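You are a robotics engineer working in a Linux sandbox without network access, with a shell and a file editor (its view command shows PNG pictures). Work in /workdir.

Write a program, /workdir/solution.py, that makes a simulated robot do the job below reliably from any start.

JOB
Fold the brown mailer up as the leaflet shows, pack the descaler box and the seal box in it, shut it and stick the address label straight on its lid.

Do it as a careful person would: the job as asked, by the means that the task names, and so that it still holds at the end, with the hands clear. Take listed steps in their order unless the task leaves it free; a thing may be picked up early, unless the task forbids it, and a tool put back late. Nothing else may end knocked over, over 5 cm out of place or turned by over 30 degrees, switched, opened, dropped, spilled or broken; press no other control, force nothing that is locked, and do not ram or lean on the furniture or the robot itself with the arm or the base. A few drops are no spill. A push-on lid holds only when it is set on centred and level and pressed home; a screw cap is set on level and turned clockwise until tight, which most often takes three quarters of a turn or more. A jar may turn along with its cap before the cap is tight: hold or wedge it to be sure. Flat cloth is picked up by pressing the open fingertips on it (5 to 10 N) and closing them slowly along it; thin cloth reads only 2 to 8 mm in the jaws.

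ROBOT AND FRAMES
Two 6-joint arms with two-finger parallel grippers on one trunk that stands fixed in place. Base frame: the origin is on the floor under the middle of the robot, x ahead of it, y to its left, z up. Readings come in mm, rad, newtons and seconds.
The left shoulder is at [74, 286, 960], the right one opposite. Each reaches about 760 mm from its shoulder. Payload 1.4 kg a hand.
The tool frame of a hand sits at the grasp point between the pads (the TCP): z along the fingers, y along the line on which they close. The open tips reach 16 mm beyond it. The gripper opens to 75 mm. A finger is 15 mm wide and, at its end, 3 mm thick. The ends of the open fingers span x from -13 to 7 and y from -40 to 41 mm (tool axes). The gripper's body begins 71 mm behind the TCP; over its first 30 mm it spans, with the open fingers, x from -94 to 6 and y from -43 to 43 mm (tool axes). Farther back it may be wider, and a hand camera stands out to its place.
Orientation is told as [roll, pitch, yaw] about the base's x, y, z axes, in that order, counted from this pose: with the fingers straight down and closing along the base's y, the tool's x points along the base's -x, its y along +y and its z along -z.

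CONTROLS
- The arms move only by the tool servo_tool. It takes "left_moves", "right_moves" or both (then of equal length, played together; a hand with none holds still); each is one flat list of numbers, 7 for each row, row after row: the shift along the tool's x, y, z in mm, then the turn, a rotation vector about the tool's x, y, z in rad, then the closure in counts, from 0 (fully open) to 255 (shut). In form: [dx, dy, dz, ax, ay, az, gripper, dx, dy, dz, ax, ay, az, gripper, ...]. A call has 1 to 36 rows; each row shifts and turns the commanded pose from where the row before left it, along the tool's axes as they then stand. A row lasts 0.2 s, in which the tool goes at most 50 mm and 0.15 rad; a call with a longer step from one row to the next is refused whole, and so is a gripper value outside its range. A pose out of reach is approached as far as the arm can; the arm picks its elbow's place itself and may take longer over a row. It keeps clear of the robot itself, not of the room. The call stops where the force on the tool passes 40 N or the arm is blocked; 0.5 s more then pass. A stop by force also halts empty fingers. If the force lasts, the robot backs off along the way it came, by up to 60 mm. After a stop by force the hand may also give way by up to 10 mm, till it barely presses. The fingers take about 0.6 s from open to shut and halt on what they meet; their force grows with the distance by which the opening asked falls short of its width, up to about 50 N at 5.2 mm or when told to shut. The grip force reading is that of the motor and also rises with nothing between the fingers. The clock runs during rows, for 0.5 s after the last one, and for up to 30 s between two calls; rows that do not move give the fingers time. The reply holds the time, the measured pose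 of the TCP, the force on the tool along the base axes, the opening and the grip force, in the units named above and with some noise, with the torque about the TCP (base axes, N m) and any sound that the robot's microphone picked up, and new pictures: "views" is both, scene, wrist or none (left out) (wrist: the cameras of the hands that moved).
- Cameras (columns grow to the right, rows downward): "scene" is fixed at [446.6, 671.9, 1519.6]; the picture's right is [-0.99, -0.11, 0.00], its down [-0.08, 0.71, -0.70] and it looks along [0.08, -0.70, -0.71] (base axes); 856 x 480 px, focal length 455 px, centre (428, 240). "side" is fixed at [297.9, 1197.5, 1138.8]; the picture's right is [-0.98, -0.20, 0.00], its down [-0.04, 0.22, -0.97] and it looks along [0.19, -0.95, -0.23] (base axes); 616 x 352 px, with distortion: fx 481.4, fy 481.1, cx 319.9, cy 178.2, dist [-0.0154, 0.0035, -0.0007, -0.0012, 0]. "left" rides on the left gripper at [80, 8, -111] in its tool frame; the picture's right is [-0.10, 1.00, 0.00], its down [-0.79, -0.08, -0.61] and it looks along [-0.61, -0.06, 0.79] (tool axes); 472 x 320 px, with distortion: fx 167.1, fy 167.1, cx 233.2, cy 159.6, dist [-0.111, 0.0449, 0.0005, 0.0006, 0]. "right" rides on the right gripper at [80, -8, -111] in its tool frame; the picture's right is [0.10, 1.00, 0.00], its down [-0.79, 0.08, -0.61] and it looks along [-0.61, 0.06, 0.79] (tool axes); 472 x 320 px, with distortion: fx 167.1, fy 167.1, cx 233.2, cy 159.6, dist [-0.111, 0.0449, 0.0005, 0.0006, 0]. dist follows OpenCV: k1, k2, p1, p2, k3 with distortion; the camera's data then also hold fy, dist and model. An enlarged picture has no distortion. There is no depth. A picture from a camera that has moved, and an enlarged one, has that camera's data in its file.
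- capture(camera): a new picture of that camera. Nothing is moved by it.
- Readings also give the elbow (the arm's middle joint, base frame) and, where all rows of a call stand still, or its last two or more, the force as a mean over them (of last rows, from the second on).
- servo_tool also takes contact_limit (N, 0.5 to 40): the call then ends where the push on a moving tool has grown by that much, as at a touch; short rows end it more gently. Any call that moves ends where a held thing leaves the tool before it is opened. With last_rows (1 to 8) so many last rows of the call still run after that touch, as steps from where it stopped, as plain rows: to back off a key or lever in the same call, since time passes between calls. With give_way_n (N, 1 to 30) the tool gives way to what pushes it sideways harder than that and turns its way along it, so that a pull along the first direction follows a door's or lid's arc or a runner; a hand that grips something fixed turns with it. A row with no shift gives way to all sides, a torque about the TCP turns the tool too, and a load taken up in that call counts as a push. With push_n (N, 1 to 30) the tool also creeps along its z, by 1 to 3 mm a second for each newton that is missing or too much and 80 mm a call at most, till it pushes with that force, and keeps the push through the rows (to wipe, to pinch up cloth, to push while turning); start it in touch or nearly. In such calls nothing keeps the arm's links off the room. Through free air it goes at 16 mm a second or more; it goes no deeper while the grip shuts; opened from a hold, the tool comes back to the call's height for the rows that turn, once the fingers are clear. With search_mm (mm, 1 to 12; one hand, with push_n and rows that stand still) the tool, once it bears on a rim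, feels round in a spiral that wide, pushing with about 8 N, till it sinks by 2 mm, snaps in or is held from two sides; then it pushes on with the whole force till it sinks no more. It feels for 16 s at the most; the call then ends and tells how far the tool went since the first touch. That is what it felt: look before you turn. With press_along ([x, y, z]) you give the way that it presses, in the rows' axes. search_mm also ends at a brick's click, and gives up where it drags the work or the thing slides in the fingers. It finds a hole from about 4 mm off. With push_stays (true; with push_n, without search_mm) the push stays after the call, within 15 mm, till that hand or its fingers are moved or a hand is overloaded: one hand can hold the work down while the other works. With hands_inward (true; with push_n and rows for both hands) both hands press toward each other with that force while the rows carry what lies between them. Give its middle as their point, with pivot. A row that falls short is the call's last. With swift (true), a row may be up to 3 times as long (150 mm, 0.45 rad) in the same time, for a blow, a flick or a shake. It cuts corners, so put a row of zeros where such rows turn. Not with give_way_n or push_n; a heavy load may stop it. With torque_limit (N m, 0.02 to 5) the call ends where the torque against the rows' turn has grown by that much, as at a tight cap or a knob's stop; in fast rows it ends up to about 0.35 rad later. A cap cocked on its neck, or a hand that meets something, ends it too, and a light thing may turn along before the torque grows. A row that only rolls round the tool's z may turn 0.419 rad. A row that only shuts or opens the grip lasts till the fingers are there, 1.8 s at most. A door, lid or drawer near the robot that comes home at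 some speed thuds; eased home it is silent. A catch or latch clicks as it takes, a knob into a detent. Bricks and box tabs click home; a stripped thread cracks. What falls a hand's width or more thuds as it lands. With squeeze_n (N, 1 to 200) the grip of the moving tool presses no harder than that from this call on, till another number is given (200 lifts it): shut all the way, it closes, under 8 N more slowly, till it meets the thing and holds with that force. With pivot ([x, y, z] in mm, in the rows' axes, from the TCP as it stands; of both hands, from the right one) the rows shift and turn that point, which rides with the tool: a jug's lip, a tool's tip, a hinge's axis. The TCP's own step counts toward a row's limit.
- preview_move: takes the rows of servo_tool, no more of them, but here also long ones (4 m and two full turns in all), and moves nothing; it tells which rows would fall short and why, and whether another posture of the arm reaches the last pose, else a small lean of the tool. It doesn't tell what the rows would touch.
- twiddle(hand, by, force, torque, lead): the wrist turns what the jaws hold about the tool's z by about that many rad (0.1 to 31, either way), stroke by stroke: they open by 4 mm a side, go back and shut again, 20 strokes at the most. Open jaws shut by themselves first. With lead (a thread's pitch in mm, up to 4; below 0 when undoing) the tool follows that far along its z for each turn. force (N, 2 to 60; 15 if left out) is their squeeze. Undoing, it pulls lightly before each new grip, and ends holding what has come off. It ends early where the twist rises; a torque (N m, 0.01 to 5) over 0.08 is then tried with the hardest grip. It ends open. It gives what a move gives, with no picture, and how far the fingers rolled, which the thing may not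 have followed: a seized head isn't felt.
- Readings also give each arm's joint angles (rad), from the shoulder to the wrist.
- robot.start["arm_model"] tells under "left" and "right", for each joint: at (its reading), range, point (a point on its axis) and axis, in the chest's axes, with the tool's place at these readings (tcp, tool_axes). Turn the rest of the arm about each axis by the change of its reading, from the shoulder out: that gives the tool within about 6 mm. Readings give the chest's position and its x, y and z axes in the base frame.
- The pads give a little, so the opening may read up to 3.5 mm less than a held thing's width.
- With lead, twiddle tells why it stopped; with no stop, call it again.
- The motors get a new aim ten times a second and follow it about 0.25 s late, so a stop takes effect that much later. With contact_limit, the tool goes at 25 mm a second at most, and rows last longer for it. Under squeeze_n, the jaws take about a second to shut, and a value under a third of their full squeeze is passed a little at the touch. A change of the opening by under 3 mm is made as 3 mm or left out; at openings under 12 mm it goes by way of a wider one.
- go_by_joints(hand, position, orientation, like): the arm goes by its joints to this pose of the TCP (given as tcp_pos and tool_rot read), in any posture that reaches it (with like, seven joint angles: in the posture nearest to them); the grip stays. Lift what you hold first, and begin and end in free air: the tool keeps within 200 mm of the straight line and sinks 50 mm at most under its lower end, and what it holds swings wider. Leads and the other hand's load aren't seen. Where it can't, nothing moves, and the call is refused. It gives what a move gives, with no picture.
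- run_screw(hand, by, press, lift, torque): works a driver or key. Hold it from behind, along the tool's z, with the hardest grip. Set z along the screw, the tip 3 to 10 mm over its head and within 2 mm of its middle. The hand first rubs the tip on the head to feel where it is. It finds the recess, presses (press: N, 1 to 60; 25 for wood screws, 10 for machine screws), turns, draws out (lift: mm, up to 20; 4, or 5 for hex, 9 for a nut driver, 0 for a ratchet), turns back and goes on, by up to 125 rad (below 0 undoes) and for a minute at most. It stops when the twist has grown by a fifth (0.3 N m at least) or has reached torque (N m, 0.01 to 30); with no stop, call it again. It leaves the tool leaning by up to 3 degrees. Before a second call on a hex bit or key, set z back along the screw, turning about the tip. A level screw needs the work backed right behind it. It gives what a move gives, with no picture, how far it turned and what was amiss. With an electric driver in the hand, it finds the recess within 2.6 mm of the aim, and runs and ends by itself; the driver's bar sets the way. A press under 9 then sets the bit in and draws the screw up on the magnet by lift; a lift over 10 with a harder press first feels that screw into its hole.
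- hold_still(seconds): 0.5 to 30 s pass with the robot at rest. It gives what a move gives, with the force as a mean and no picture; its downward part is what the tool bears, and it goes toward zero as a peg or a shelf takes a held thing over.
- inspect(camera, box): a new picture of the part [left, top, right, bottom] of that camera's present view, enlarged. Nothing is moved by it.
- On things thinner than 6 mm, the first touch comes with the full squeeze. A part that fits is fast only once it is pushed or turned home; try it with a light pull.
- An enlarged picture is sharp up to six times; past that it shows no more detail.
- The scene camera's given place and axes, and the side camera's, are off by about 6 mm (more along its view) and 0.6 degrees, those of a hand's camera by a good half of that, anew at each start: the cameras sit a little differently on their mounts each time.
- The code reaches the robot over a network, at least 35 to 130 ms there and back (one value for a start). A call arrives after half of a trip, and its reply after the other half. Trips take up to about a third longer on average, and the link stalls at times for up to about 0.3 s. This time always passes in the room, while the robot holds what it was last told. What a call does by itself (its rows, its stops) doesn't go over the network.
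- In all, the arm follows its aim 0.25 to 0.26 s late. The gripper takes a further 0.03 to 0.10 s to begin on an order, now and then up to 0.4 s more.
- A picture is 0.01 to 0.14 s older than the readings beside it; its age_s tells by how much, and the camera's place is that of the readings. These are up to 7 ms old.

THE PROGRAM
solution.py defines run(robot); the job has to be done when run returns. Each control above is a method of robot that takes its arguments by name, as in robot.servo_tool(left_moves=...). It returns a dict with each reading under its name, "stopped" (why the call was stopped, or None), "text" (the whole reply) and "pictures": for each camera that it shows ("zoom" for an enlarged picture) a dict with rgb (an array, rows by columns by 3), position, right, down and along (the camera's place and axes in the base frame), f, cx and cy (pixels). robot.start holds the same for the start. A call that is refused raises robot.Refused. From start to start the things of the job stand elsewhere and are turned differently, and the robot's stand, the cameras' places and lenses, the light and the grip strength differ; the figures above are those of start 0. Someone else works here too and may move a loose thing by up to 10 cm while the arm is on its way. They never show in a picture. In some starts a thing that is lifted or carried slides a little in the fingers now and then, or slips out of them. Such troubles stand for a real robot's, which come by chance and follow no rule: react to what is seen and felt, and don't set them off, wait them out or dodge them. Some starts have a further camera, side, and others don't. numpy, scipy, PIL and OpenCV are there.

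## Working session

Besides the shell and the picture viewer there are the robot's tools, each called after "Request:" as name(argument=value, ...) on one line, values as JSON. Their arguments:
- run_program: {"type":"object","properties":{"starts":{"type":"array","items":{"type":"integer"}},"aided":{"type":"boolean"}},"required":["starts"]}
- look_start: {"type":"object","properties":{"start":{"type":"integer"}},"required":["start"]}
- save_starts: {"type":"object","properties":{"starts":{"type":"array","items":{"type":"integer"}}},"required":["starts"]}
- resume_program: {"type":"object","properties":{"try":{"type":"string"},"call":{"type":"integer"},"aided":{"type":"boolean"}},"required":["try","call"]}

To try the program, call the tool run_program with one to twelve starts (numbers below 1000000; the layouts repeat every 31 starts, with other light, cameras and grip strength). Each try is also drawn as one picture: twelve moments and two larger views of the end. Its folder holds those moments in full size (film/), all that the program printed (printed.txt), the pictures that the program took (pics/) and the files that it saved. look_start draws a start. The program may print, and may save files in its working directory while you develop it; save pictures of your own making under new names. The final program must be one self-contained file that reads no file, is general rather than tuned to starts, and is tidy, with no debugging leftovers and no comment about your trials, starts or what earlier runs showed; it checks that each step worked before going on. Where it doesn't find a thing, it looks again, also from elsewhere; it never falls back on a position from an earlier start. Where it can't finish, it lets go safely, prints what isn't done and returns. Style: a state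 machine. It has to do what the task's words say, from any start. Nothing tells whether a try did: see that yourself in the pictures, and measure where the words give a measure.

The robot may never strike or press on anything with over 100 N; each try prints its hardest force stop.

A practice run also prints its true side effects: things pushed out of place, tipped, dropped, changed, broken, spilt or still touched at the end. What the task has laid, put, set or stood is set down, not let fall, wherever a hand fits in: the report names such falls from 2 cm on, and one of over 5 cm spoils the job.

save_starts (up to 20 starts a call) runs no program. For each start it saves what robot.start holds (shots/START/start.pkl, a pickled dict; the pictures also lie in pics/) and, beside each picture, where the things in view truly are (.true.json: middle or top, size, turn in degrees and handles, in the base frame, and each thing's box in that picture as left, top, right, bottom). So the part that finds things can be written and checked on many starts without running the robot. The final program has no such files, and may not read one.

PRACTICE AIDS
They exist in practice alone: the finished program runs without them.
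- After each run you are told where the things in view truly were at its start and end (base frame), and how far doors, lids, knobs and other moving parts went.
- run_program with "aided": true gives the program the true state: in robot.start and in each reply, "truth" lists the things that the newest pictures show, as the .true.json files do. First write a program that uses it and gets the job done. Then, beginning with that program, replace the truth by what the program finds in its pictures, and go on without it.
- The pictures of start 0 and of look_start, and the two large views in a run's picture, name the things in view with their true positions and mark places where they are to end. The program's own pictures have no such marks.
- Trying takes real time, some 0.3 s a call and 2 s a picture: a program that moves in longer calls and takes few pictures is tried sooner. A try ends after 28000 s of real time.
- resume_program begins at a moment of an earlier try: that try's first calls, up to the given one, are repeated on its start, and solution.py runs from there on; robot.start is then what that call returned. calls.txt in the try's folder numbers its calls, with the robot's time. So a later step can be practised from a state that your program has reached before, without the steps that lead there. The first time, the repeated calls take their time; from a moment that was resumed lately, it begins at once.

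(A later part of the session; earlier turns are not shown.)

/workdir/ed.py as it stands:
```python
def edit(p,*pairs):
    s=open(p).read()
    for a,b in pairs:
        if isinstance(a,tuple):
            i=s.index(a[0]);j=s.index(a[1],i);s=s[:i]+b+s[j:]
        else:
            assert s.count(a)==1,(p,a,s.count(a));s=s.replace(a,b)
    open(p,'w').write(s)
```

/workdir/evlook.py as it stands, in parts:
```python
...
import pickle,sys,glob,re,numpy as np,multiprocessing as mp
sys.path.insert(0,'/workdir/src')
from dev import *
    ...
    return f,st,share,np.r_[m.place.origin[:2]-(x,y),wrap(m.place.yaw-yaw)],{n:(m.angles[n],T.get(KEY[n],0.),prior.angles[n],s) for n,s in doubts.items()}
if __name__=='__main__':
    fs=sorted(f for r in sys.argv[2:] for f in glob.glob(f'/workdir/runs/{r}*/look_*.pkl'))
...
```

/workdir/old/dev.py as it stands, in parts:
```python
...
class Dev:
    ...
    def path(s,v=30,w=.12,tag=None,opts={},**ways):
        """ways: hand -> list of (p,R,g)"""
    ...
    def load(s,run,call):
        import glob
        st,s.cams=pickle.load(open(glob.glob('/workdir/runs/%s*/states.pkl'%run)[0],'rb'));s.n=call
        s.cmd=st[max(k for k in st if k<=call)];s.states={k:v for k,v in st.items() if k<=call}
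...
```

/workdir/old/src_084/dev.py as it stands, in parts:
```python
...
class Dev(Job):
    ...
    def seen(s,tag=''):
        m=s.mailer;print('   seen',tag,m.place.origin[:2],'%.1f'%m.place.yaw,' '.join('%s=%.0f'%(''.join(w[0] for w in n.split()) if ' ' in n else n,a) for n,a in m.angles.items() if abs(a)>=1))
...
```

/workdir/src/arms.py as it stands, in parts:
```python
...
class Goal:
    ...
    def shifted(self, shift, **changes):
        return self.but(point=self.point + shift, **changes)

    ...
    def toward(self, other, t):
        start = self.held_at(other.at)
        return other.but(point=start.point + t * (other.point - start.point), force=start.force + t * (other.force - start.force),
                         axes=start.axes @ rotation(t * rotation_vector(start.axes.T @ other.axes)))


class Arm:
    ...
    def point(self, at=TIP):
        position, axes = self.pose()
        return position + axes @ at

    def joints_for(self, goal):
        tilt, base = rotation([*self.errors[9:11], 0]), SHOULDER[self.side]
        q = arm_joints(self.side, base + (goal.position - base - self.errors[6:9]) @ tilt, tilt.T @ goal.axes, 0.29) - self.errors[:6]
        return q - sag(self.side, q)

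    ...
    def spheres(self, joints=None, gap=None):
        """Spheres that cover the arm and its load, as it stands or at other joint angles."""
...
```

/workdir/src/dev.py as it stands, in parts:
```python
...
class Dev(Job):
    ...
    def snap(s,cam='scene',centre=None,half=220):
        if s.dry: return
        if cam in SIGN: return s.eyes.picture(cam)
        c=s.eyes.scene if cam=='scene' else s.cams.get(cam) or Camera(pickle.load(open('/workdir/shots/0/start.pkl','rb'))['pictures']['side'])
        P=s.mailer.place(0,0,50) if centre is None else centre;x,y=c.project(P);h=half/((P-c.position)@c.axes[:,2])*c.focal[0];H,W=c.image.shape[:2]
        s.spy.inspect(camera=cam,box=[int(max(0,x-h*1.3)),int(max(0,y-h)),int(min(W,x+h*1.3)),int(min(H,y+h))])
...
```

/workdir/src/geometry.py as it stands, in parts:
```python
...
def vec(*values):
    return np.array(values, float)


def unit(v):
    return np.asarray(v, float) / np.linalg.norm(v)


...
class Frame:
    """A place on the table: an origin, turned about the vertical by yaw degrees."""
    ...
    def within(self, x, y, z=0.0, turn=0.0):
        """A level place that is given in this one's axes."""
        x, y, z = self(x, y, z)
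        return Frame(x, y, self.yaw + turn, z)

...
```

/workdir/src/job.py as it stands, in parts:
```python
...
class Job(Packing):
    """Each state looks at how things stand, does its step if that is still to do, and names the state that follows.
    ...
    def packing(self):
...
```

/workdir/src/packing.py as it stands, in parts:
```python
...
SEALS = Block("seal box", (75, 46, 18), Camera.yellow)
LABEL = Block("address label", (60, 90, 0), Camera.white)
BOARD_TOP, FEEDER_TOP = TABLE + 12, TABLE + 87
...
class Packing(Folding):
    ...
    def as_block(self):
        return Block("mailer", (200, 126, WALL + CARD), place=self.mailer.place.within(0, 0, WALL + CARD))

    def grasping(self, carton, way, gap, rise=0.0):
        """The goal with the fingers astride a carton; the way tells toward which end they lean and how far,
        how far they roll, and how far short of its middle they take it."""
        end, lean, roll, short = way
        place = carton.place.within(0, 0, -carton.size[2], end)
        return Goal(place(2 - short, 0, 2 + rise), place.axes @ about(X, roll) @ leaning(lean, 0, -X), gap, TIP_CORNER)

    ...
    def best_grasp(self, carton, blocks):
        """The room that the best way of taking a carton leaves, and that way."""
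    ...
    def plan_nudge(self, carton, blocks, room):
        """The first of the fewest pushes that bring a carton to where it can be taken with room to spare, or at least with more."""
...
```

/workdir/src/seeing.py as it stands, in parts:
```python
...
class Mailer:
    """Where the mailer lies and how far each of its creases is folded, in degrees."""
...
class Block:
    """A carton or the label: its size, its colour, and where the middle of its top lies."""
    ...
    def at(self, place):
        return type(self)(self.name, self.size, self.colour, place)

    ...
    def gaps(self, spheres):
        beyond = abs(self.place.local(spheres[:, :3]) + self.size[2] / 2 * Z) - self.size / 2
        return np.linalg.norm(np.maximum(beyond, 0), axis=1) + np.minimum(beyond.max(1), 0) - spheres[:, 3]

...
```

```bash
cd /workdir && cat > /tmp/n.py <<'E'
import sys,pickle,time;sys.path.insert(0,'/workdir/src')
from dev import *
class R:
    start=pickle.load(open('/workdir/shots/0/start.pkl','rb'));Refused=Exception
def scene(sx,sy,lx,ly,yaw):
    j=Job(R());j.mailer=Mailer(Frame(430,172,-55),{'lid':-15})
    s=SEALS.at(Frame(sx,sy,yaw,770))
    d=unit(vec(lx-sx,ly-sy,0));pl=min((Frame(lx,ly,yaw,827),Frame(lx,ly,yaw+180,827)),key=lambda p:-p.axes[:,1]@d)
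    j.seen[LABEL.name]=LABEL.at(pl)
    j.fixtures=[Block("feeder", (120, 118, 75), place=pl.within(0, 38)),Block("board", (160, 340, 12), place=pl.within(0, -68, BOARD_TOP - FEEDER_TOP))]
    return j,s,[*j.fixtures,j.as_block(),j.seen[LABEL.name]]
def report(j,path,blocks):
    a=j.hands['right'];full=[*path,path[4].shifted(path[0].point-path[1].point)]
    for k,(p,q) in enumerate(zip(full,full[1:])):
        o=[]
        for t in np.linspace(0,1,6):
            g=p.toward(q,t);sp=a.spheres(a.joints_for(g),0)
            o.append('%.0f/%.0f(%.0f)'%(blocks[3].gaps(sp[sp[:,3]>11]).min(),blocks[3].gaps(sp).min(),blocks[0].gaps(sp).min()))
        print('  leg',k,p.point.round(),' '.join(o))
if __name__=='__main__':
    j,s,blocks=scene(575,-138,559,-235,171)
    print(s.place.axes[:,0],j.best_grasp(s,blocks))
    for dx,dy,dyaw in((0,0,0),(1,-1,0),(-1,1,1),(2,2,-1)):
        j,s,blocks=scene(575+dx,-138+dy,559,-235,171+dyaw)
        room,way=j.best_grasp(s,blocks);t=time.time();path=room<0 and j.plan_nudge(s,blocks,room);print(room,way,time.time()-t)
        if path: print('  z',path[2].axes[:,2].round(2)*100,'x',path[2].axes[:,0].round(2)*100,'way',path[3].point-path[2].point);report(j,path,blocks)
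E
python3 /tmp/n.py; sed -n '/def swing/,/def park/p' src/skills.py | head -70
```

```text
[-1.   0.2  0. ] (np.float64(-5.128717919387411), (180, 38, 0, 0))
-5.128717919387411 (180, 38, 0, 0) 4.71907901763916
  z [ 38. -32. -87.] x [-64. -77.  -0.] way [ 5.8 36.5  0. ]
  leg 0 [ 555. -179.  830.] 28/-1(22) 22/4(20) 16/2(19) 12/-3(17) 6/-2(16) 0/0(14)
  leg 1 [ 567. -189.  798.] 0/0(14) -2/-2(14) -2/-2(14) 1/1(14) 2/2(14) 1/1(14)
  leg 2 [ 567. -189.  772.] 1/1(14) 8/8(21) 15/15(29) 23/23(36) 30/30(38) 37/37(40)
  leg 3 [ 573. -153.  772.] 37/37(40) 35/35(43) 32/32(47) 30/30(46) 28/28(45) 27/25(43)
  leg 4 [ 571. -161.  798.] 27/25(43) 31/25(45) 34/26(46) 39/28(48) 44/27(49) 49/27(51)
-5.753282581703129 (180, 38, 0, 0) 6.170730352401733
  z [ 79.   0. -62.] x [  -0. -100.   -0.] way [ 5.8 36.5  0. ]
  leg 0 [ 516. -193.  823.] 37/4(4) 29/6(4) 22/5(5) 15/2(4) 9/2(4) 3/3(5)
  leg 1 [ 543. -193.  795.] 3/3(5) 4/4(5) 7/7(4) 11/11(3) 15/15(3) 17/17(3)
  leg 2 [ 543. -193.  769.] 17/17(3) 17/17(10) 18/18(18) 21/21(21) 25/25(21) 30/30(21)
  leg 3 [ 549. -157.  769.] 30/30(21) 28/28(23) 24/24(26) 21/21(29) 18/18(32) 16/16(32)
  leg 4 [ 547. -164.  795.] 16/16(32) 19/16(33) 23/15(33) 28/17(33) 34/17(33) 41/16(33)
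-4.481311543061755 (180, 38, 0, 0) 3.6789228916168213
  z [ 38. -32. -87.] x [-64. -77.  -0.] way [ 5.1 36.6  0. ]
  leg 0 [ 555. -179.  830.] 29/0(23) 23/4(21) 18/3(20) 13/-2(18) 6/-2(16) 1/1(15)
  leg 1 [ 567. -188.  798.] 1/1(15) -1/-1(15) -1/-1(15) 2/2(15) 3/3(15) 2/2(15)
  leg 2 [ 567. -188.  772.] 2/2(15) 9/9(22) 16/16(30) 24/24(37) 31/31(38) 39/39(41)
  leg 3 [ 572. -152.  772.] 39/39(41) 36/36(44) 33/33(48) 31/31(47) 29/29(45) 28/26(44)
  leg 4 [ 571. -160.  798.] 28/26(44) 32/26(45) 35/27(47) 40/29(49) 45/28(50) 50/28(52)
-3.2534760765689903 (180, 38, 0, 0) 4.392535924911499
  z [ 38. -32. -87.] x [-64. -77.  -0.] way [ 6.4 36.4  0. ]
  leg 0 [ 556. -177.  830.] 29/1(24) 23/5(22) 18/3(21) 13/-0(19) 7/-1(18) 2/2(16)
  leg 1 [ 568. -187.  798.] 2/2(16) 0/0(16) 0/0(16) 2/2(16) 4/4(16) 3/3(16)
  leg 2 [ 568. -187.  772.] 3/3(16) 10/10(24) 17/17(31) 25/25(37) 32/32(38) 39/39(39)
  leg 3 [ 574. -151.  772.] 39/39(39) 37/37(43) 34/34(47) 32/32(48) 30/30(47) 29/27(45)
  leg 4 [ 573. -159.  798.] 29/27(45) 33/27(47) 36/28(48) 41/30(50) 45/29(51) 50/29(53)
    def swing(self, side, goal):
        """Takes a hand through free air by its joints; where no way is clear, by way of its place of rest or of one above either end."""
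        arm, gap = self.hands[side], max(self.hands[side].gap, goal.gap)
        if arm.adrift:
            self.hands.anchor(side)
        start, end = arm.joints_for(arm.goal), arm.joints_for(goal)
        spare, path = self.route(side, start, end, gap)
        above = [there.shifted(rise * Z) for there in (arm.goal, goal) for rise in (90, 180)]
        for between in [self.parking[side]] + [arm.joints_for(there) for there in above if self.room(side, [there]) > 0]:
            if spare < -3:
                legs = self.route(side, start, between, gap), self.route(side, between, end, gap)
                if min(legs[0][0], legs[1][0]) > spare + 3:
                    spare, path = min(legs[0][0], legs[1][0]), legs[0][1] + legs[1][1]
        self.note(f"swing {side} spare {spare:.0f} {len(path)}" * int(spare < 0))
        arm.trim = np.zeros(6)
        self.hands.move(speed=240, turn=42, **{side: [arm.goal_at(joints, gap=goal.gap) for joints in path[:-1]] + [goal]})

    def park(self, *sides):
```

```bash
cd /workdir && python3 -c "
import json;L=json.load(open('layouts.json'));print(type(L),len(L));x=L[list(L)[0]] if isinstance(L,dict) else L[0];print(str(x)[:700])"; grep -h -E "^#[0-9]+ grasp" runs/12[0-2]_*/log.txt runs/119*/log.txt runs/132*/log.txt | awk '{print $3}' | sort -n | uniq -c | tr '\n' ';'; grep -c nudged runs/1[1-3]*/log.txt | grep -v ':0'
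```

```text
<class 'dict'> 31
{'mailer': [424.3145827424427, 114.6700661819205, -1.4740467103089696], 'label': [616.0, -241.0, -0.29670597283903605]}
      1 -92;      1 -90;      1 -83;      1 -52;      1 -39;      1 -37;      1 -36;      1 -35;      1 -33;      1 -29;      1 -25;      1 -18;      2 -16;      1 -15;      1 -14;      3 -11;      2 -10;      2 -9;      1 -7;      2 -6;      1 -5;      2 -4;      2 -3;      1 -2;      2 -1;      1 0;      1 1;      1 2;      6 3;      3 4;      9 5;      4 6;      5 7;      2 8;      4 9;      3 10;      1 11;     48 12;runs/110_start65/log.txt:2
runs/110_start67/log.txt:8
runs/117_start88/log.txt:2
runs/117_start89/log.txt:2
runs/119_start96/log.txt:4
runs/119_start98/log.txt:9
runs/122_start127/log.txt:3
runs/122_start129/log.txt:10
runs/123_start132/log.txt:4
runs/132_start126/log.txt:1
runs/132_start139/log.txt:1
runs/132_start141/log.txt:1
runs/132_start143/log.txt:1
runs/132_start145/log.txt:3
runs/132_start146/log.txt:1
```

```bash
cd /workdir && cat > /tmp/n2.py <<'E'
import sys;sys.path.insert(0,'/tmp')
from n import *
L=json.load(open('/workdir/layouts.json'))
def lay(k):
    lx,ly,a=L[k]['label'];yaw=np.degrees(a);pl=Frame(lx,ly,yaw,827)
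    s=pl(0,-98,0);return scene(s[0],s[1],lx,ly,yaw)
if __name__=='__main__':
  for k in L:
    j,s,blocks=lay(k);room,way=j.best_grasp(s,blocks);a=j.hands['right'];o=[]
    for rise in (0,12,25,40,55,80,110):
        g=j.grasping(s,way,s.size[1]+20,rise);sp=a.spheres(a.joints_for(g),g.gap);o.append('%.0f'%blocks[3].gaps(sp).min())
    g=j.grasping(s,way,66,0)
    print(k,s.place.origin[:2].round(),'%.0f'%s.place.yaw,'%.0f'%room,way,'label',' '.join(o),'| free %.0f'%j.room('right',[g],[],slack=4),'feeder %.0f'%j.room('right',[g],blocks[:1],slack=40))
E
python3 /tmp/n2.py; grep -E "grasp|nudged" runs/132_start1{39,41,43,45,46}/log.txt runs/122_start12{7,9}/log.txt | cut -c1-90
```

```text
0 [ 587. -335.] -17 -6 (0, 38, 0, 0) label -6 -6 -1 4 9 17 42 | free 48 feeder 16
1 [ 479. -179.] -139 -6 (180, 38, 0, 0) label -6 -6 -1 4 9 17 42 | free 48 feeder 16
2 [ 436. -169.] -39 -6 (0, 38, 0, 0) label -6 -6 -1 4 9 17 42 | free 48 feeder 16
3 [ 570. -159.] 106 -18 (180, 38, 6, 0) label -14 -12 -4 -0 4 14 34 | free 28 feeder 8
4 [ 464. -159.] -84 -6 (0, 38, 0, 0) label -6 -5 -1 4 9 17 42 | free -1 feeder 16
5 [ 593. -115.] 107 -21 (0, 32, -6, 0) label -14 -13 -7 -8 -5 -2 25 | free -10 feeder -4
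6 [ 475. -314.] -167 -6 (180, 38, 0, 0) label -6 -6 -1 4 9 17 42 | free 48 feeder 16
7 [ 554. -280.] 120 -6 (180, 38, 0, 0) label -6 -5 -1 4 9 17 42 | free 48 feeder 16
8 [ 612. -137.] 163 -5 (180, 38, 0, 0) label -5 -5 -1 5 9 17 42 | free 48 feeder 16
9 [ 561. -125.] -118 -6 (180, 38, 0, 0) label -6 -6 -1 4 9 17 42 | free 48 feeder 16
10 [544. -90.] -83 -6 (180, 38, 0, 0) label -6 -6 -1 4 9 17 42 | free 43 feeder 16
11 [ 416. -243.] -59 -6 (0, 38, 0, 0) label -6 -6 -1 4 9 17 42 | free 48 feeder 16
12 [ 621. -164.] -62 -18 (0, 38, 6, 0) label 1 5 8 13 20 29 52 | free 0 feeder 25
13 [ 385. -329.] -8 -5 (0, 38, 0, 0) label -5 -6 -1 4 9 17 42 | free 34 feeder 16
14 [ 549. -285.] -52 -6 (0, 38, 0, 0) label -6 -6 -1 4 9 17 42 | free 48 feeder 16
15 [ 341. -311.] 162 -5 (180, 38, 0, 0) label -5 -5 -1 4 9 17 42 | free -4 feeder -4
16 [ 421. -310.] 106 -6 (180, 38, 0, 0) label -6 -6 -1 4 9 17 42 | free 48 feeder 16
17 [ 462. -163.] -100 -6 (180, 38, 0, 0) label -6 -6 -1 4 9 17 42 | free 48 feeder 16
18 [ 498. -267.] 67 -6 (0, 38, 0, 0) label -6 -5 -1 4 9 17 42 | free 48 feeder 16
19 [ 548. -176.] 57 -5 (0, 38, 0, 0) label -5 -5 -1 5 9 17 42 | free 48 feeder 16
20 [ 456. -181.] -36 -6 (0, 38, 0, 0) label -6 -6 -1 4 9 17 42 | free 48 feeder 16
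21 [ 619. -179.] 24 -5 (0, 38, 0, 0) label -5 -6 -1 4 9 17 42 | free 48 feeder 16
22 [ 548. -172.] 176 -5 (180, 38, 0, 0) label -5 -5 -1 4 9 17 42 | free 48 feeder 16
23 [ 598. -344.] -18 -6 (0, 38, 0, 0) label -6 -6 -1 4 9 17 42 | free 48 feeder 16
24 [ 423. -256.] 80 -6 (0, 38, 0, 0) label -6 -6 -1 4 9 17 42 | free 48 feeder 16
25 [ 457. -169.] 80 -6 (0, 38, 0, 0) label -6 -5 -1 4 9 17 42 | free 48 feeder 16
26 [ 341. -189.] -20 -6 (0, 38, 0, 0) label -6 -6 -1 4 9 17 42 | free -3 feeder -3
27 [ 318. -158.] -74 -6 (180, 38, 0, 0) label -6 -6 -1 4 9 17 42 | free 44 feeder 16
28 [ 574. -138.] 171 -5 (180, 38, 0, 0) label -5 -5 -1 4 9 17 42 | free 48 feeder 16
29 [ 504. -162.] 76 -6 (0, 38, 0, 0) label -6 -5 -1 4 9 17 42 | free 48 feeder 16
30 [ 440. -181.] -35 -6 (0, 38, 0, 0) label -6 -6 -1 4 9 17 42 | free 48 feeder 16
runs/132_start139/log.txt:#733 grasp 12 (0, 38, 0, 0)
runs/132_start139/log.txt:#761 grasp -6 (0, 38, 0, 0)
runs/132_start139/log.txt:#766 nudged |r e-1,-0,-1 F-0,0,-1 o4 | 435,173,741 y-56 B?90 F?8
runs/132_start139/log.txt:#770 grasp 10 (0, 32, 0, 0)
runs/132_start141/log.txt:#637 grasp 12 (180, 38, 0, 0)
runs/132_start141/log.txt:#666 grasp -5 (180, 38, 0, 0)
runs/132_start141/log.txt:#674 nudged |r e-3,-3,-3 F-0,-1,1 o1 | 434,173,741 y-55 B?89 F=8
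runs/132_start141/log.txt:#678 grasp 12 (180, 38, 0, 0)
runs/132_start143/log.txt:#606 grasp 12 (180, 38, 0, 0)
runs/132_start143/log.txt:#636 grasp -9 (180, 38, 0, 0)
runs/132_start143/log.txt:#643 nudged |r e2,0,-4 F0,-0,-0 o1 | 422,177,741 y-55 B?90 F?89 
runs/132_start143/log.txt:#647 grasp 8 (180, 38, 0, 0)
runs/132_start145/log.txt:#628 grasp 12 (180, 38, 0, 0)
runs/132_start145/log.txt:#639 grasp -18 (180, 38, 6, 0)
runs/132_start145/log.txt:#649 nudged |r e-1,2,-2 F-0,0,0 o3 | 421,177,741 y-55 B?89 F=89 
runs/132_start145/log.txt:#656 grasp -9 (180, 38, 0, 0)
runs/132_start145/log.txt:#664 nudged |r e1,5,6 F2,-0,-3 o34 | 421,177,741 y-55 B?89 F?89 
runs/132_start145/log.txt:#671 grasp 9 (180, 38, 0, 12)
runs/132_start145/log.txt:#709 grasp -4 (180, 38, 0, 0)
runs/132_start145/log.txt:#722 nudged |r e0,2,2 F0,-1,-1 o12 | 422,178,741 y-55 B=89 F=89 
runs/132_start145/log.txt:#726 grasp 12 (180, 38, 0, 0)
runs/132_start146/log.txt:#644 grasp 12 (0, 38, 0, 0)
runs/132_start146/log.txt:#655 grasp 12 (180, 38, 0, 0)
runs/132_start146/log.txt:#686 grasp -7 (0, 38, 0, 0)
runs/132_start146/log.txt:#695 nudged |r e1,3,2 F-1,-0,-2 o13 | 428,179,741 y-55 B=89 F=89
runs/132_start146/log.txt:#699 grasp 12 (180, 38, 0, 0)
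runs/122_start127/log.txt:#542 grasp -36 (180, 32, -11, 0)
runs/122_start127/log.txt:#553 nudged |r e0,0,2 F-1,-2,-0 o22 | 442,173,741 y-55 B=89 F=89
runs/122_start127/log.txt:#557 grasp 0 (180, 38, -11, 0)
runs/122_start127/log.txt:#600 grasp -10 (180, 38, -6, 0)
runs/122_start127/log.txt:#608 nudged |r e2,-3,-1 F0,-0,1 o5 | 445,175,741 y-56 B=89 F=89 
runs/122_start127/log.txt:#612 grasp -3 (0, 38, 0, 0)
runs/122_start127/log.txt:#620 nudged |r e2,2,5 F-1,2,-3 o12 | 445,175,741 y-56 B?89 F=89 
runs/122_start127/log.txt:#624 grasp 12 (0, 38, 0, 0)
runs/122_start129/log.txt:#555 grasp -90 (180, 32, -11, 0)
runs/122_start129/log.txt:#563 nudged |r e1,1,4 F-0,-3,-1 o26 | 427,169,741 y-55 B=89 F?89
runs/122_start129/log.txt:#567 grasp -52 (180, 38, -11, 0)
runs/122_start129/log.txt:#576 nudged |r e-2,2,-0 F1,1,-1 o4 | 427,169,741 y-55 B=89 F=89 
runs/122_start129/log.txt:#580 grasp -29 (180, 44, -11, 0)
runs/122_start129/log.txt:#586 nudged |r e2,-0,0 F-1,1,-1 o6 | 427,169,741 y-55 B=89 F=89 
runs/122_start129/log.txt:#590 grasp -37 (180, 44, -11, 0)
runs/122_start129/log.txt:#597 nudged |r e1,3,6 F-2,-3,-0 o30 | 427,169,741 y-55 B=89 F?89
runs/122_start129/log.txt:#600 grasp -16 (180, 44, -11, 0)
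runs/122_start129/log.txt:#607 nudged |r e1,1,1 F1,2,-2 o6 | 427,169,741 y-55 B=89 F=89 lb
runs/122_start129/log.txt:#611 grasp -10 (180, 44, -11, 0)
runs/122_start129/log.txt:#617 nudged |r e2,1,1 F-1,-1,-1 o16 | 427,169,741 y-55 B=89 F=89
runs/122_start129/log.txt:#620 grasp 1 (180, 44, -11, 0)
runs/122_start129/log.txt:#659 grasp -16 (180, 32, -6, 0)
runs/122_start129/log.txt:#667 nudged |r e-3,-0,1 F0,-1,0 o5 | 427,169,741 y-55 B=89 F=89 
runs/122_start129/log.txt:#671 grasp -14 (0, 38, 6, 12)
runs/122_start129/log.txt:#684 nudged |r e2,-0,-4 F0,2,-2 o7 | 427,169,741 y-55 B=89 F=89 
runs/122_start129/log.txt:#688 grasp -11 (180, 32, -11, 0)
runs/122_start129/log.txt:#697 nudged |r e1,-0,-1 F0,-0,-0 o3 | 427,169,741 y-55 B=89 F=89
runs/122_start129/log.txt:#701 grasp -1 (180, 32, -11, 0)
runs/122_start129/log.txt:#712 nudged |r e0,-2,-2 F0,0,-1 o3 | 427,169,741 y-55 B=89 F=89 
runs/122_start129/log.txt:#716 grasp 9 (180, 44, -6, 0)
```

```bash
cd /workdir && diff old/src_121/packing.py src/packing.py | head -120; grep -E "grasp|astride" runs/122_start1{23,26,28,30,31,33,34}/log.txt runs/120*/log.txt | grep grasp | awk '{printf "%s%s%s%s%s; ",$3,$4,$5,$6,$7}'; sed -n '/def spheres/,/def correct/p' src/arms.py
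```

```text
14a15
> LEAST_PLAY, MOST_PLAY = 9.0, 20.0  # how much wider than a carton the fingers open
16c17,25
< SHUT_FINGERS = np.array([(x, y * (3 + back / 4), 16 - back) for back in range(0, 30, 2) for x in (7, -7 - 0.8 * back) for y in (-1, 1)])
---
> SHUT_FINGERS = np.array([(x, y * (3 + back / 4), 16 - back) for back in range(0, 30, 2)
>                          for x in np.linspace(7, -7 - 0.8 * back, 4) for y in (-1, 1)])
> 
> 
> def finger_room(goal, blocks):
>     """How far the backs of the fingers stay from the blocks that stand higher than their tips."""
>     points = goal.position + (SHUT_FINGERS + np.sign(SHUT_FINGERS) * Y * goal.gap / 2) @ goal.axes.T
>     spheres = np.c_[points, np.zeros(len(points))]
>     return min((block.gaps(spheres).min() for block in blocks if block.place.origin[2] > points[:, 2].min()), default=np.inf)
33a43,48
>     def lay_over(self, guess, view):
>         """Fits a thing to a view, along the line of sight to a first guess; gives it and the share of its outline found."""
>         eye, point = view.camera.position, guess.place.origin
>         x, y, height = eye + (point - eye) * (self.top_of(guess, point) - eye[2]) / (point[2] - eye[2])
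>         return fit_thing([view], guess.at(Frame(x, y, guess.place.yaw, height)), {}, 10)
> 
35c50,51
<         """Measures a thing near where it is thought to be, if need be from a second side; gives it and the camera, or None."""
---
>         """Measures a thing near where it is thought to be, if need be from a second side; gives it and the camera, or None.
>         A carton may have been tipped onto its long side."""
40,43c56,62
<             score, found = thing.search(view, vec(x, y) + vec(-1, 1)[:, None] * 110, height, stand)
<             ray = found.place.origin - camera.position
<             x, y, height = camera.position + ray * (self.top_of(thing, found.place.origin) - camera.position[2]) / ray[2]
<             found, share = fit_thing([view], thing.at(Frame(x, y, found.place.yaw, height)), {}, 10)
---
>             score, guess = thing.search(view, vec(x, y) + vec(-1, 1)[:, None] * 110, height, stand)
>             found, share = self.lay_over(guess, view)
>             if share < 0.7 and not stand:
>                 tipped, more = self.lay_over(guess.on_edge(), view)
>                 self.note(f"   on edge {more:.2f} against {share:.2f}", tipped)
>                 if more > share + 0.15:
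>                     found, share = tipped, more
50c69
<         found = thing.name in self.seen and self.measure(self.seen[thing.name], stand)
---
>         found = thing.name in self.seen and self.measure(thing.at(self.seen[thing.name].place), stand)
83a103,106
>     def play_beside(self, carton, way, blocks):
>         """How much wider than a carton the fingers can open and still pass what stands beside it."""
>         return 2 * (finger_room(self.grasping(carton, way, carton.size[1]), blocks) - 3)
> 
87c110
<             room = min(self.room("right", [self.grasping(carton, way, carton.size[1] + 20, rise)], blocks, slack=slack)
---
>             room = min(self.room("right", [self.grasping(carton, way, carton.size[1] + MOST_PLAY, rise)], blocks, slack=slack)
89c112,113
<             return min(room, 12) - abs(way[1] - PACKING_LEAN) / 4 - abs(way[2]) / 5 - way[3] / 5, way
---
>             room = min(room, self.play_beside(carton, way, blocks) - LEAST_PLAY, 12)
>             return room - abs(way[1] - PACKING_LEAN) / 4 - abs(way[2]) / 5 - way[3] / 5, way
104a129,130
>                 if min(finger_room(goal, blocks) for goal in (start, start.toward(end, 0.5), end)) < 3:
>                     continue
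154c180
<     def pick(self, carton, way, play=20):
---
>     def pick(self, carton, way, play):
170a197,199
>         if hands["right"].point(TIP_CORNER)[2] - goal.point[2] > 7:
>             hands.move(speed=100, right=goal.shifted(45 * Z))
>             raise Trouble(f"the fingers did not get down beside the {carton.name}")
217c246
<             self.pick(carton, (180 * (abs(askew) > 90), 32, 0, -4), 9)
---
>             self.pick(carton, (180 * (abs(askew) > 90), 32, 0, -4), LEAST_PLAY)
229c258,259
<         blocks = self.fixtures + [self.as_block()] + [other for other in self.seen.values() if other is not carton]
---
>         others = [self.find(other)[0] for other in (DESCALER, SEALS) if other.name not in (carton.name, *self.packed)]
>         blocks = [*self.fixtures, self.as_block(), self.seen[LABEL.name], *others]
236c266
<             self.pick(carton, way)
---
>             self.pick(carton, way, np.clip(self.play_beside(carton, way, blocks), LEAST_PLAY, MOST_PLAY))
12(0,38,0,0); 5(0,38,11,12); 12(0,38,0,0); 12(0,38,0,0); 12(180,38,0,0); 5(180,38,-11,0); 12(180,38,0,0); 5(180,38,-11,12); 12(180,38,0,0); 10(0,38,6,0); 3(0,38,-11,0); 12(180,38,0,0); 4(180,38,-11,12); 12(180,38,0,0); 8(180,38,-11,0); 12(180,38,0,0); 9(180,38,-11,0); 12(0,38,0,0); 4(0,38,11,12); 12(0,38,0,0); 5(0,38,11,12); 12(0,38,0,0); 6(0,38,11,12); 12(0,38,0,0); 3(0,32,-11,0); 12(0,38,0,0); 2(0,38,-11,12); 12(180,38,0,0); 7(180,38,-11,12); 12(180,38,0,0); 3(180,38,11,12); 12(180,38,0,0); 4(180,38,11,0); 12(0,38,0,0); 5(0,38,11,12); 12(180,38,0,0); 7(180,38,11,12); 12(0,38,0,0); 7(0,38,-11,12);     def spheres(self, joints=None, gap=None):
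        """Spheres that cover the arm and its load, as it stands or at other joint angles."""
        joints = (self.joints if joints is None else joints) + self.errors[:6]
        spheres = arm_spheres(self.side, joints, self.gap if gap is None else gap)
        if self.loaded:
            position, axes, _ = arm_points(self.side, joints)
            spheres = np.vstack([spheres, np.c_[position + self.load[:, :3] @ axes.T, self.load[:, 3]]])
        return spheres + [*self.errors[6:9], 0]

    def push(self):
        """The force that the tool exerts, reckoned from how far the joints stay behind their aim."""
        weight = 1 / vec(1, 1.5, 1.5, 0.25, 0.15, 0.15)
        lever = jacobian(self.side, self.joints, self.goal.at)[:3].T
        return np.linalg.lstsq(lever * weight[:, None], (self.aim - self.joints) / SERVO_GIVE * weight, rcond=None)[0]

    def miss(self, pressed=()):
        """Shift and turn from the true pose to the goal, without the shift along the directions pressed."""
        position, axes = self.pose()
        shift = self.goal.point - position - axes @ self.goal.at
        for direction in pressed:
            shift -= unit(direction) * (shift @ unit(direction))
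        return np.r_[shift, rotation_vector(self.goal.axes @ axes.T)]

    def correct(self, pressed=(), gain=1.0):
```

```bash
cd /workdir && cat > /tmp/e.py <<'E'
from ed import edit
edit('src/packing.py',
('if block.place.origin[2] > points[:, 2].min()), default','if block.place.origin[2] > points[:, 2].min() + 5), default'))
E
PYTHONPATH=. python3 /tmp/e.py; python3 /tmp/n2.py; sed -n '/def route/,/def swing/p' src/skills.py; sed -n '/def obstacles/,/def /p' src/skills.py; grep -n "LABEL.name" src/*.py | cut -c1-120
```

```text
0 [ 587. -335.] -17 5 (0, 38, 11, 12) label 10 9 10 11 13 23 49 | free 41 feeder 29
1 [ 479. -179.] -139 5 (180, 38, -11, 12) label 10 9 10 11 13 23 49 | free 41 feeder 29
2 [ 436. -169.] -39 5 (0, 38, 11, 12) label 10 9 10 11 13 23 49 | free 41 feeder 29
3 [ 570. -159.] 106 -13 (180, 38, 11, 0) label -11 -9 -6 -5 0 13 36 | free 30 feeder 2
4 [ 464. -159.] -84 5 (180, 38, -11, 12) label 10 10 10 11 13 23 49 | free 41 feeder 29
5 [ 593. -115.] 107 -13 (180, 38, 11, 0) label -10 -9 -7 -9 -7 -2 25 | free -2 feeder -2
6 [ 475. -314.] -167 5 (180, 38, -11, 12) label 10 9 10 11 13 23 49 | free 41 feeder 29
7 [ 554. -280.] 120 6 (180, 38, -11, 12) label 10 10 10 11 13 23 49 | free 41 feeder 29
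8 [ 612. -137.] 163 6 (180, 38, -11, 12) label 10 10 10 11 14 23 49 | free 41 feeder 30
9 [ 561. -125.] -118 5 (180, 38, -11, 12) label 10 9 10 11 13 23 49 | free 41 feeder 29
10 [544. -90.] -83 5 (180, 38, -11, 12) label 10 9 10 11 13 23 49 | free 41 feeder 29
11 [ 416. -243.] -59 5 (0, 38, 11, 12) label 10 9 10 11 13 23 49 | free 41 feeder 29
12 [ 621. -164.] -62 5 (0, 38, 11, 12) label 10 9 10 11 13 23 49 | free 36 feeder 29
13 [ 385. -329.] -8 6 (0, 38, 11, 12) label 10 10 10 11 13 23 49 | free 21 feeder 21
14 [ 549. -285.] -52 5 (0, 38, 11, 12) label 10 9 10 11 13 23 49 | free 41 feeder 29
15 [ 341. -311.] 162 2 (180, 32, -11, 0) label 7 10 11 12 14 23 49 | free 6 feeder 6
16 [ 421. -310.] 106 5 (180, 38, -11, 12) label 10 10 10 11 13 23 49 | free 41 feeder 29
17 [ 462. -163.] -100 5 (180, 38, -11, 12) label 10 9 10 11 13 23 49 | free 41 feeder 29
18 [ 498. -267.] 67 6 (0, 38, 11, 12) label 10 10 10 11 13 23 49 | free 41 feeder 29
19 [ 548. -176.] 57 6 (0, 38, 11, 12) label 11 10 10 11 14 23 49 | free 41 feeder 30
20 [ 456. -181.] -36 5 (0, 38, 11, 12) label 10 9 10 11 13 23 49 | free 41 feeder 29
21 [ 619. -179.] 24 6 (0, 38, 11, 12) label 10 10 10 11 14 23 49 | free 41 feeder 30
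22 [ 548. -172.] 176 6 (180, 38, -11, 12) label 10 10 10 11 14 23 49 | free 41 feeder 30
23 [ 598. -344.] -18 5 (0, 38, 11, 12) label 10 9 10 11 13 23 49 | free 41 feeder 29
24 [ 423. -256.] 80 5 (0, 38, 11, 12) label 10 10 10 11 13 23 49 | free 41 feeder 29
25 [ 457. -169.] 80 6 (0, 38, 11, 12) label 10 10 10 11 13 23 49 | free 41 feeder 29
26 [ 341. -189.] -20 -4 (0, 32, 6, 0) label -1 4 5 7 12 20 45 | free 1 feeder 1
27 [ 318. -158.] -74 5 (180, 38, -11, 12) label 10 10 10 11 13 23 49 | free 38 feeder 29
28 [ 574. -138.] 171 6 (180, 38, -11, 12) label 10 10 10 11 14 23 49 | free 41 feeder 30
29 [ 504. -162.] 76 6 (0, 38, 11, 12) label 10 10 10 11 13 23 49 | free 41 feeder 29
30 [ 440. -181.] -35 5 (0, 38, 11, 12) label 10 9 10 11 13 23 49 | free 41 feeder 29
    def route(self, side, start, end, gap):
        """The joint angles on the least detour that keeps an arm clear between two postures, after the room that it has to spare."""
        travel = np.linalg.norm(np.diff([arm_points(side, q)[0] for q in np.linspace(start, end, 7)], axis=0), axis=1).sum()
        fineness = 1 + int(travel / 300)
        things, share, best = self.in_the_way(side), np.linspace(0, 1, 12 * fineness + 1), (-np.inf, None)
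        first, last = (self.clearance(side, joints, gap, things) for joints in (start, end))
        wanted = np.minimum(20, np.minimum(first + 60 * share, last + 60 * (1 - share)) - 3)
        for detour in DETOURS:
            path = start + np.outer(share, end - start) + np.outer(np.sin(np.pi * share), detour * [-SIGN[side], 1, 1, 1, 1, 1])
            path[1:-1] = np.clip(path[1:-1], JOINT_LOW + 0.08, JOINT_HIGH - 0.08)
            spare, step = np.inf, fineness * (2 if abs(end - start).max() < 0.9 else 1)
            for joints, room in zip(path, wanted):
                if spare > best[0]:
                    spare = min(spare, self.clearance(side, joints, gap, things) - room)
            best = max(best, (spare, list(path[step::step])), key=lambda pair: pair[0])
            if spare >= 0:
                break
        return best

    def swing(self, side, goal):
src/packing.py:38:        if thing.name == LABEL.name:
src/packing.py:89:        self.seen[LABEL.name] = label.at(place)
src/packing.py:259:        blocks = [*self.fixtures, self.as_block(), self.seen[LABEL.name], *others]
src/packing.py:332:        place = self.seen[LABEL.name].place
src/packing.py:342:        hands, label = self.hands, self.seen[LABEL.name]
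src/packing.py:368:        label, share = fit_thing([view], Sheet(LABEL.name, LABEL.size, place=place), {"rise": 8, "ben
```

```bash
cd /workdir && ls && diff -r src old/src_135 | head -60 && grep -n "def " src/packing.py
```

```text
build.py
driver.py
ed.py
evlook.py
fit.py
layouts.json
lg.py
mock.py
mont.py
off.py
old
pics
plot.py
rect.py
res.sh
runs
scan.py
seenstat.py
shots
solution.py
src
start0
state_a.pkl
state_b.pkl
t3.py
t_vis.py
tips.py
truepose.json
diff -r src/packing.py old/src_135/packing.py
25c25
<     return min((block.gaps(spheres).min() for block in blocks if block.place.origin[2] > points[:, 2].min() + 5), default=np.inf)
---
>     return min((block.gaps(spheres).min() for block in blocks if block.place.origin[2] > points[:, 2].min()), default=np.inf)
21:def finger_room(goal, blocks):
29:    def __init__(self, robot):
33:    def over_floor(self, point):
36:    def top_of(self, thing, point):
43:    def lay_over(self, guess, view):
49:    def measure(self, thing, stand):
67:    def find(self, thing, stand=None):
83:    def find_label(self):
93:    def as_block(self):
96:    def grasping(self, carton, way, gap, rise=0.0):
103:    def play_beside(self, carton, way, blocks):
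107:    def best_grasp(self, carton, blocks):
109:        def merit(way):
118:    def nudging(self, carton, spot, way, blocks):
137:    def nudges(self, carton, blocks):
151:    def plan_nudge(self, carton, blocks, room):
168:    def nudge(self, path):
180:    def pick(self, carton, way, play):
208:    def put(self):
212:        def setting_down():
238:    def tidy(self, carton):
251:    def fetch(self, carton):
269:    def put_back(self):
279:    def holding_label(self, place, way, gap=0.0, along=-28.0, rise=0.0):
287:    def peeling(self, place, way):
294:    def laying(self, place, way):
303:    def label_spot(self, turn):
306:    def plan_label(self, label):
308:        def taking(side, way):
312:        def laying(side, way, turn):
330:    def label_is_on_feeder(self):
340:    def peel(self):
362:    def hanging_askew(self, side, spot, way):
374:    def straighten(self, side, spot, way):
388:    def stick(self):
402:        def merit(lean, axes):
419:    def label_on_lid(self):
430:    def dab(self, place):
```

```bash
cd /workdir && cat /tmp/n.py; echo ------; cat /tmp/n2.py
```

```text
import sys,pickle,time;sys.path.insert(0,'/workdir/src')
from dev import *
class R:
    start=pickle.load(open('/workdir/shots/0/start.pkl','rb'));Refused=Exception
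def scene(sx,sy,lx,ly,yaw):
    j=Job(R());j.mailer=Mailer(Frame(430,172,-55),{'lid':-15})
    s=SEALS.at(Frame(sx,sy,yaw,770))
    d=unit(vec(lx-sx,ly-sy,0));pl=min((Frame(lx,ly,yaw,827),Frame(lx,ly,yaw+180,827)),key=lambda p:-p.axes[:,1]@d)
    j.seen[LABEL.name]=LABEL.at(pl)
    j.fixtures=[Block("feeder", (120, 118, 75), place=pl.within(0, 38)),Block("board", (160, 340, 12), place=pl.within(0, -68, BOARD_TOP - FEEDER_TOP))]
    return j,s,[*j.fixtures,j.as_block(),j.seen[LABEL.name]]
def report(j,path,blocks):
    a=j.hands['right'];full=[*path,path[4].shifted(path[0].point-path[1].point)]
    for k,(p,q) in enumerate(zip(full,full[1:])):
        o=[]
        for t in np.linspace(0,1,6):
            g=p.toward(q,t);sp=a.spheres(a.joints_for(g),0)
            o.append('%.0f/%.0f(%.0f)'%(blocks[3].gaps(sp[sp[:,3]>11]).min(),blocks[3].gaps(sp).min(),blocks[0].gaps(sp).min()))
        print('  leg',k,p.point.round(),' '.join(o))
if __name__=='__main__':
    j,s,blocks=scene(575,-138,559,-235,171)
    print(s.place.axes[:,0],j.best_grasp(s,blocks))
    for dx,dy,dyaw in((0,0,0),(1,-1,0),(-1,1,1),(2,2,-1)):
        j,s,blocks=scene(575+dx,-138+dy,559,-235,171+dyaw)
        room,way=j.best_grasp(s,blocks);t=time.time();path=room<0 and j.plan_nudge(s,blocks,room);print(room,way,time.time()-t)
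        if path: print('  z',path[2].axes[:,2].round(2)*100,'x',path[2].axes[:,0].round(2)*100,'way',path[3].point-path[2].point);report(j,path,blocks)
------
import sys;sys.path.insert(0,'/tmp')
from n import *
L=json.load(open('/workdir/layouts.json'))
def lay(k):
    lx,ly,a=L[k]['label'];yaw=np.degrees(a);pl=Frame(lx,ly,yaw,827)
    s=pl(0,-98,0);return scene(s[0],s[1],lx,ly,yaw)
if __name__=='__main__':
  for k in L:
    j,s,blocks=lay(k);room,way=j.best_grasp(s,blocks);a=j.hands['right'];o=[]
    for rise in (0,12,25,40,55,80,110):
        g=j.grasping(s,way,s.size[1]+20,rise);sp=a.spheres(a.joints_for(g),g.gap);o.append('%.0f'%blocks[3].gaps(sp).min())
    g=j.grasping(s,way,66,0)
    print(k,s.place.origin[:2].round(),'%.0f'%s.place.yaw,'%.0f'%room,way,'label',' '.join(o),'| free %.0f'%j.room('right',[g],[],slack=4),'feeder %.0f'%j.room('right',[g],blocks[:1],slack=40))
```

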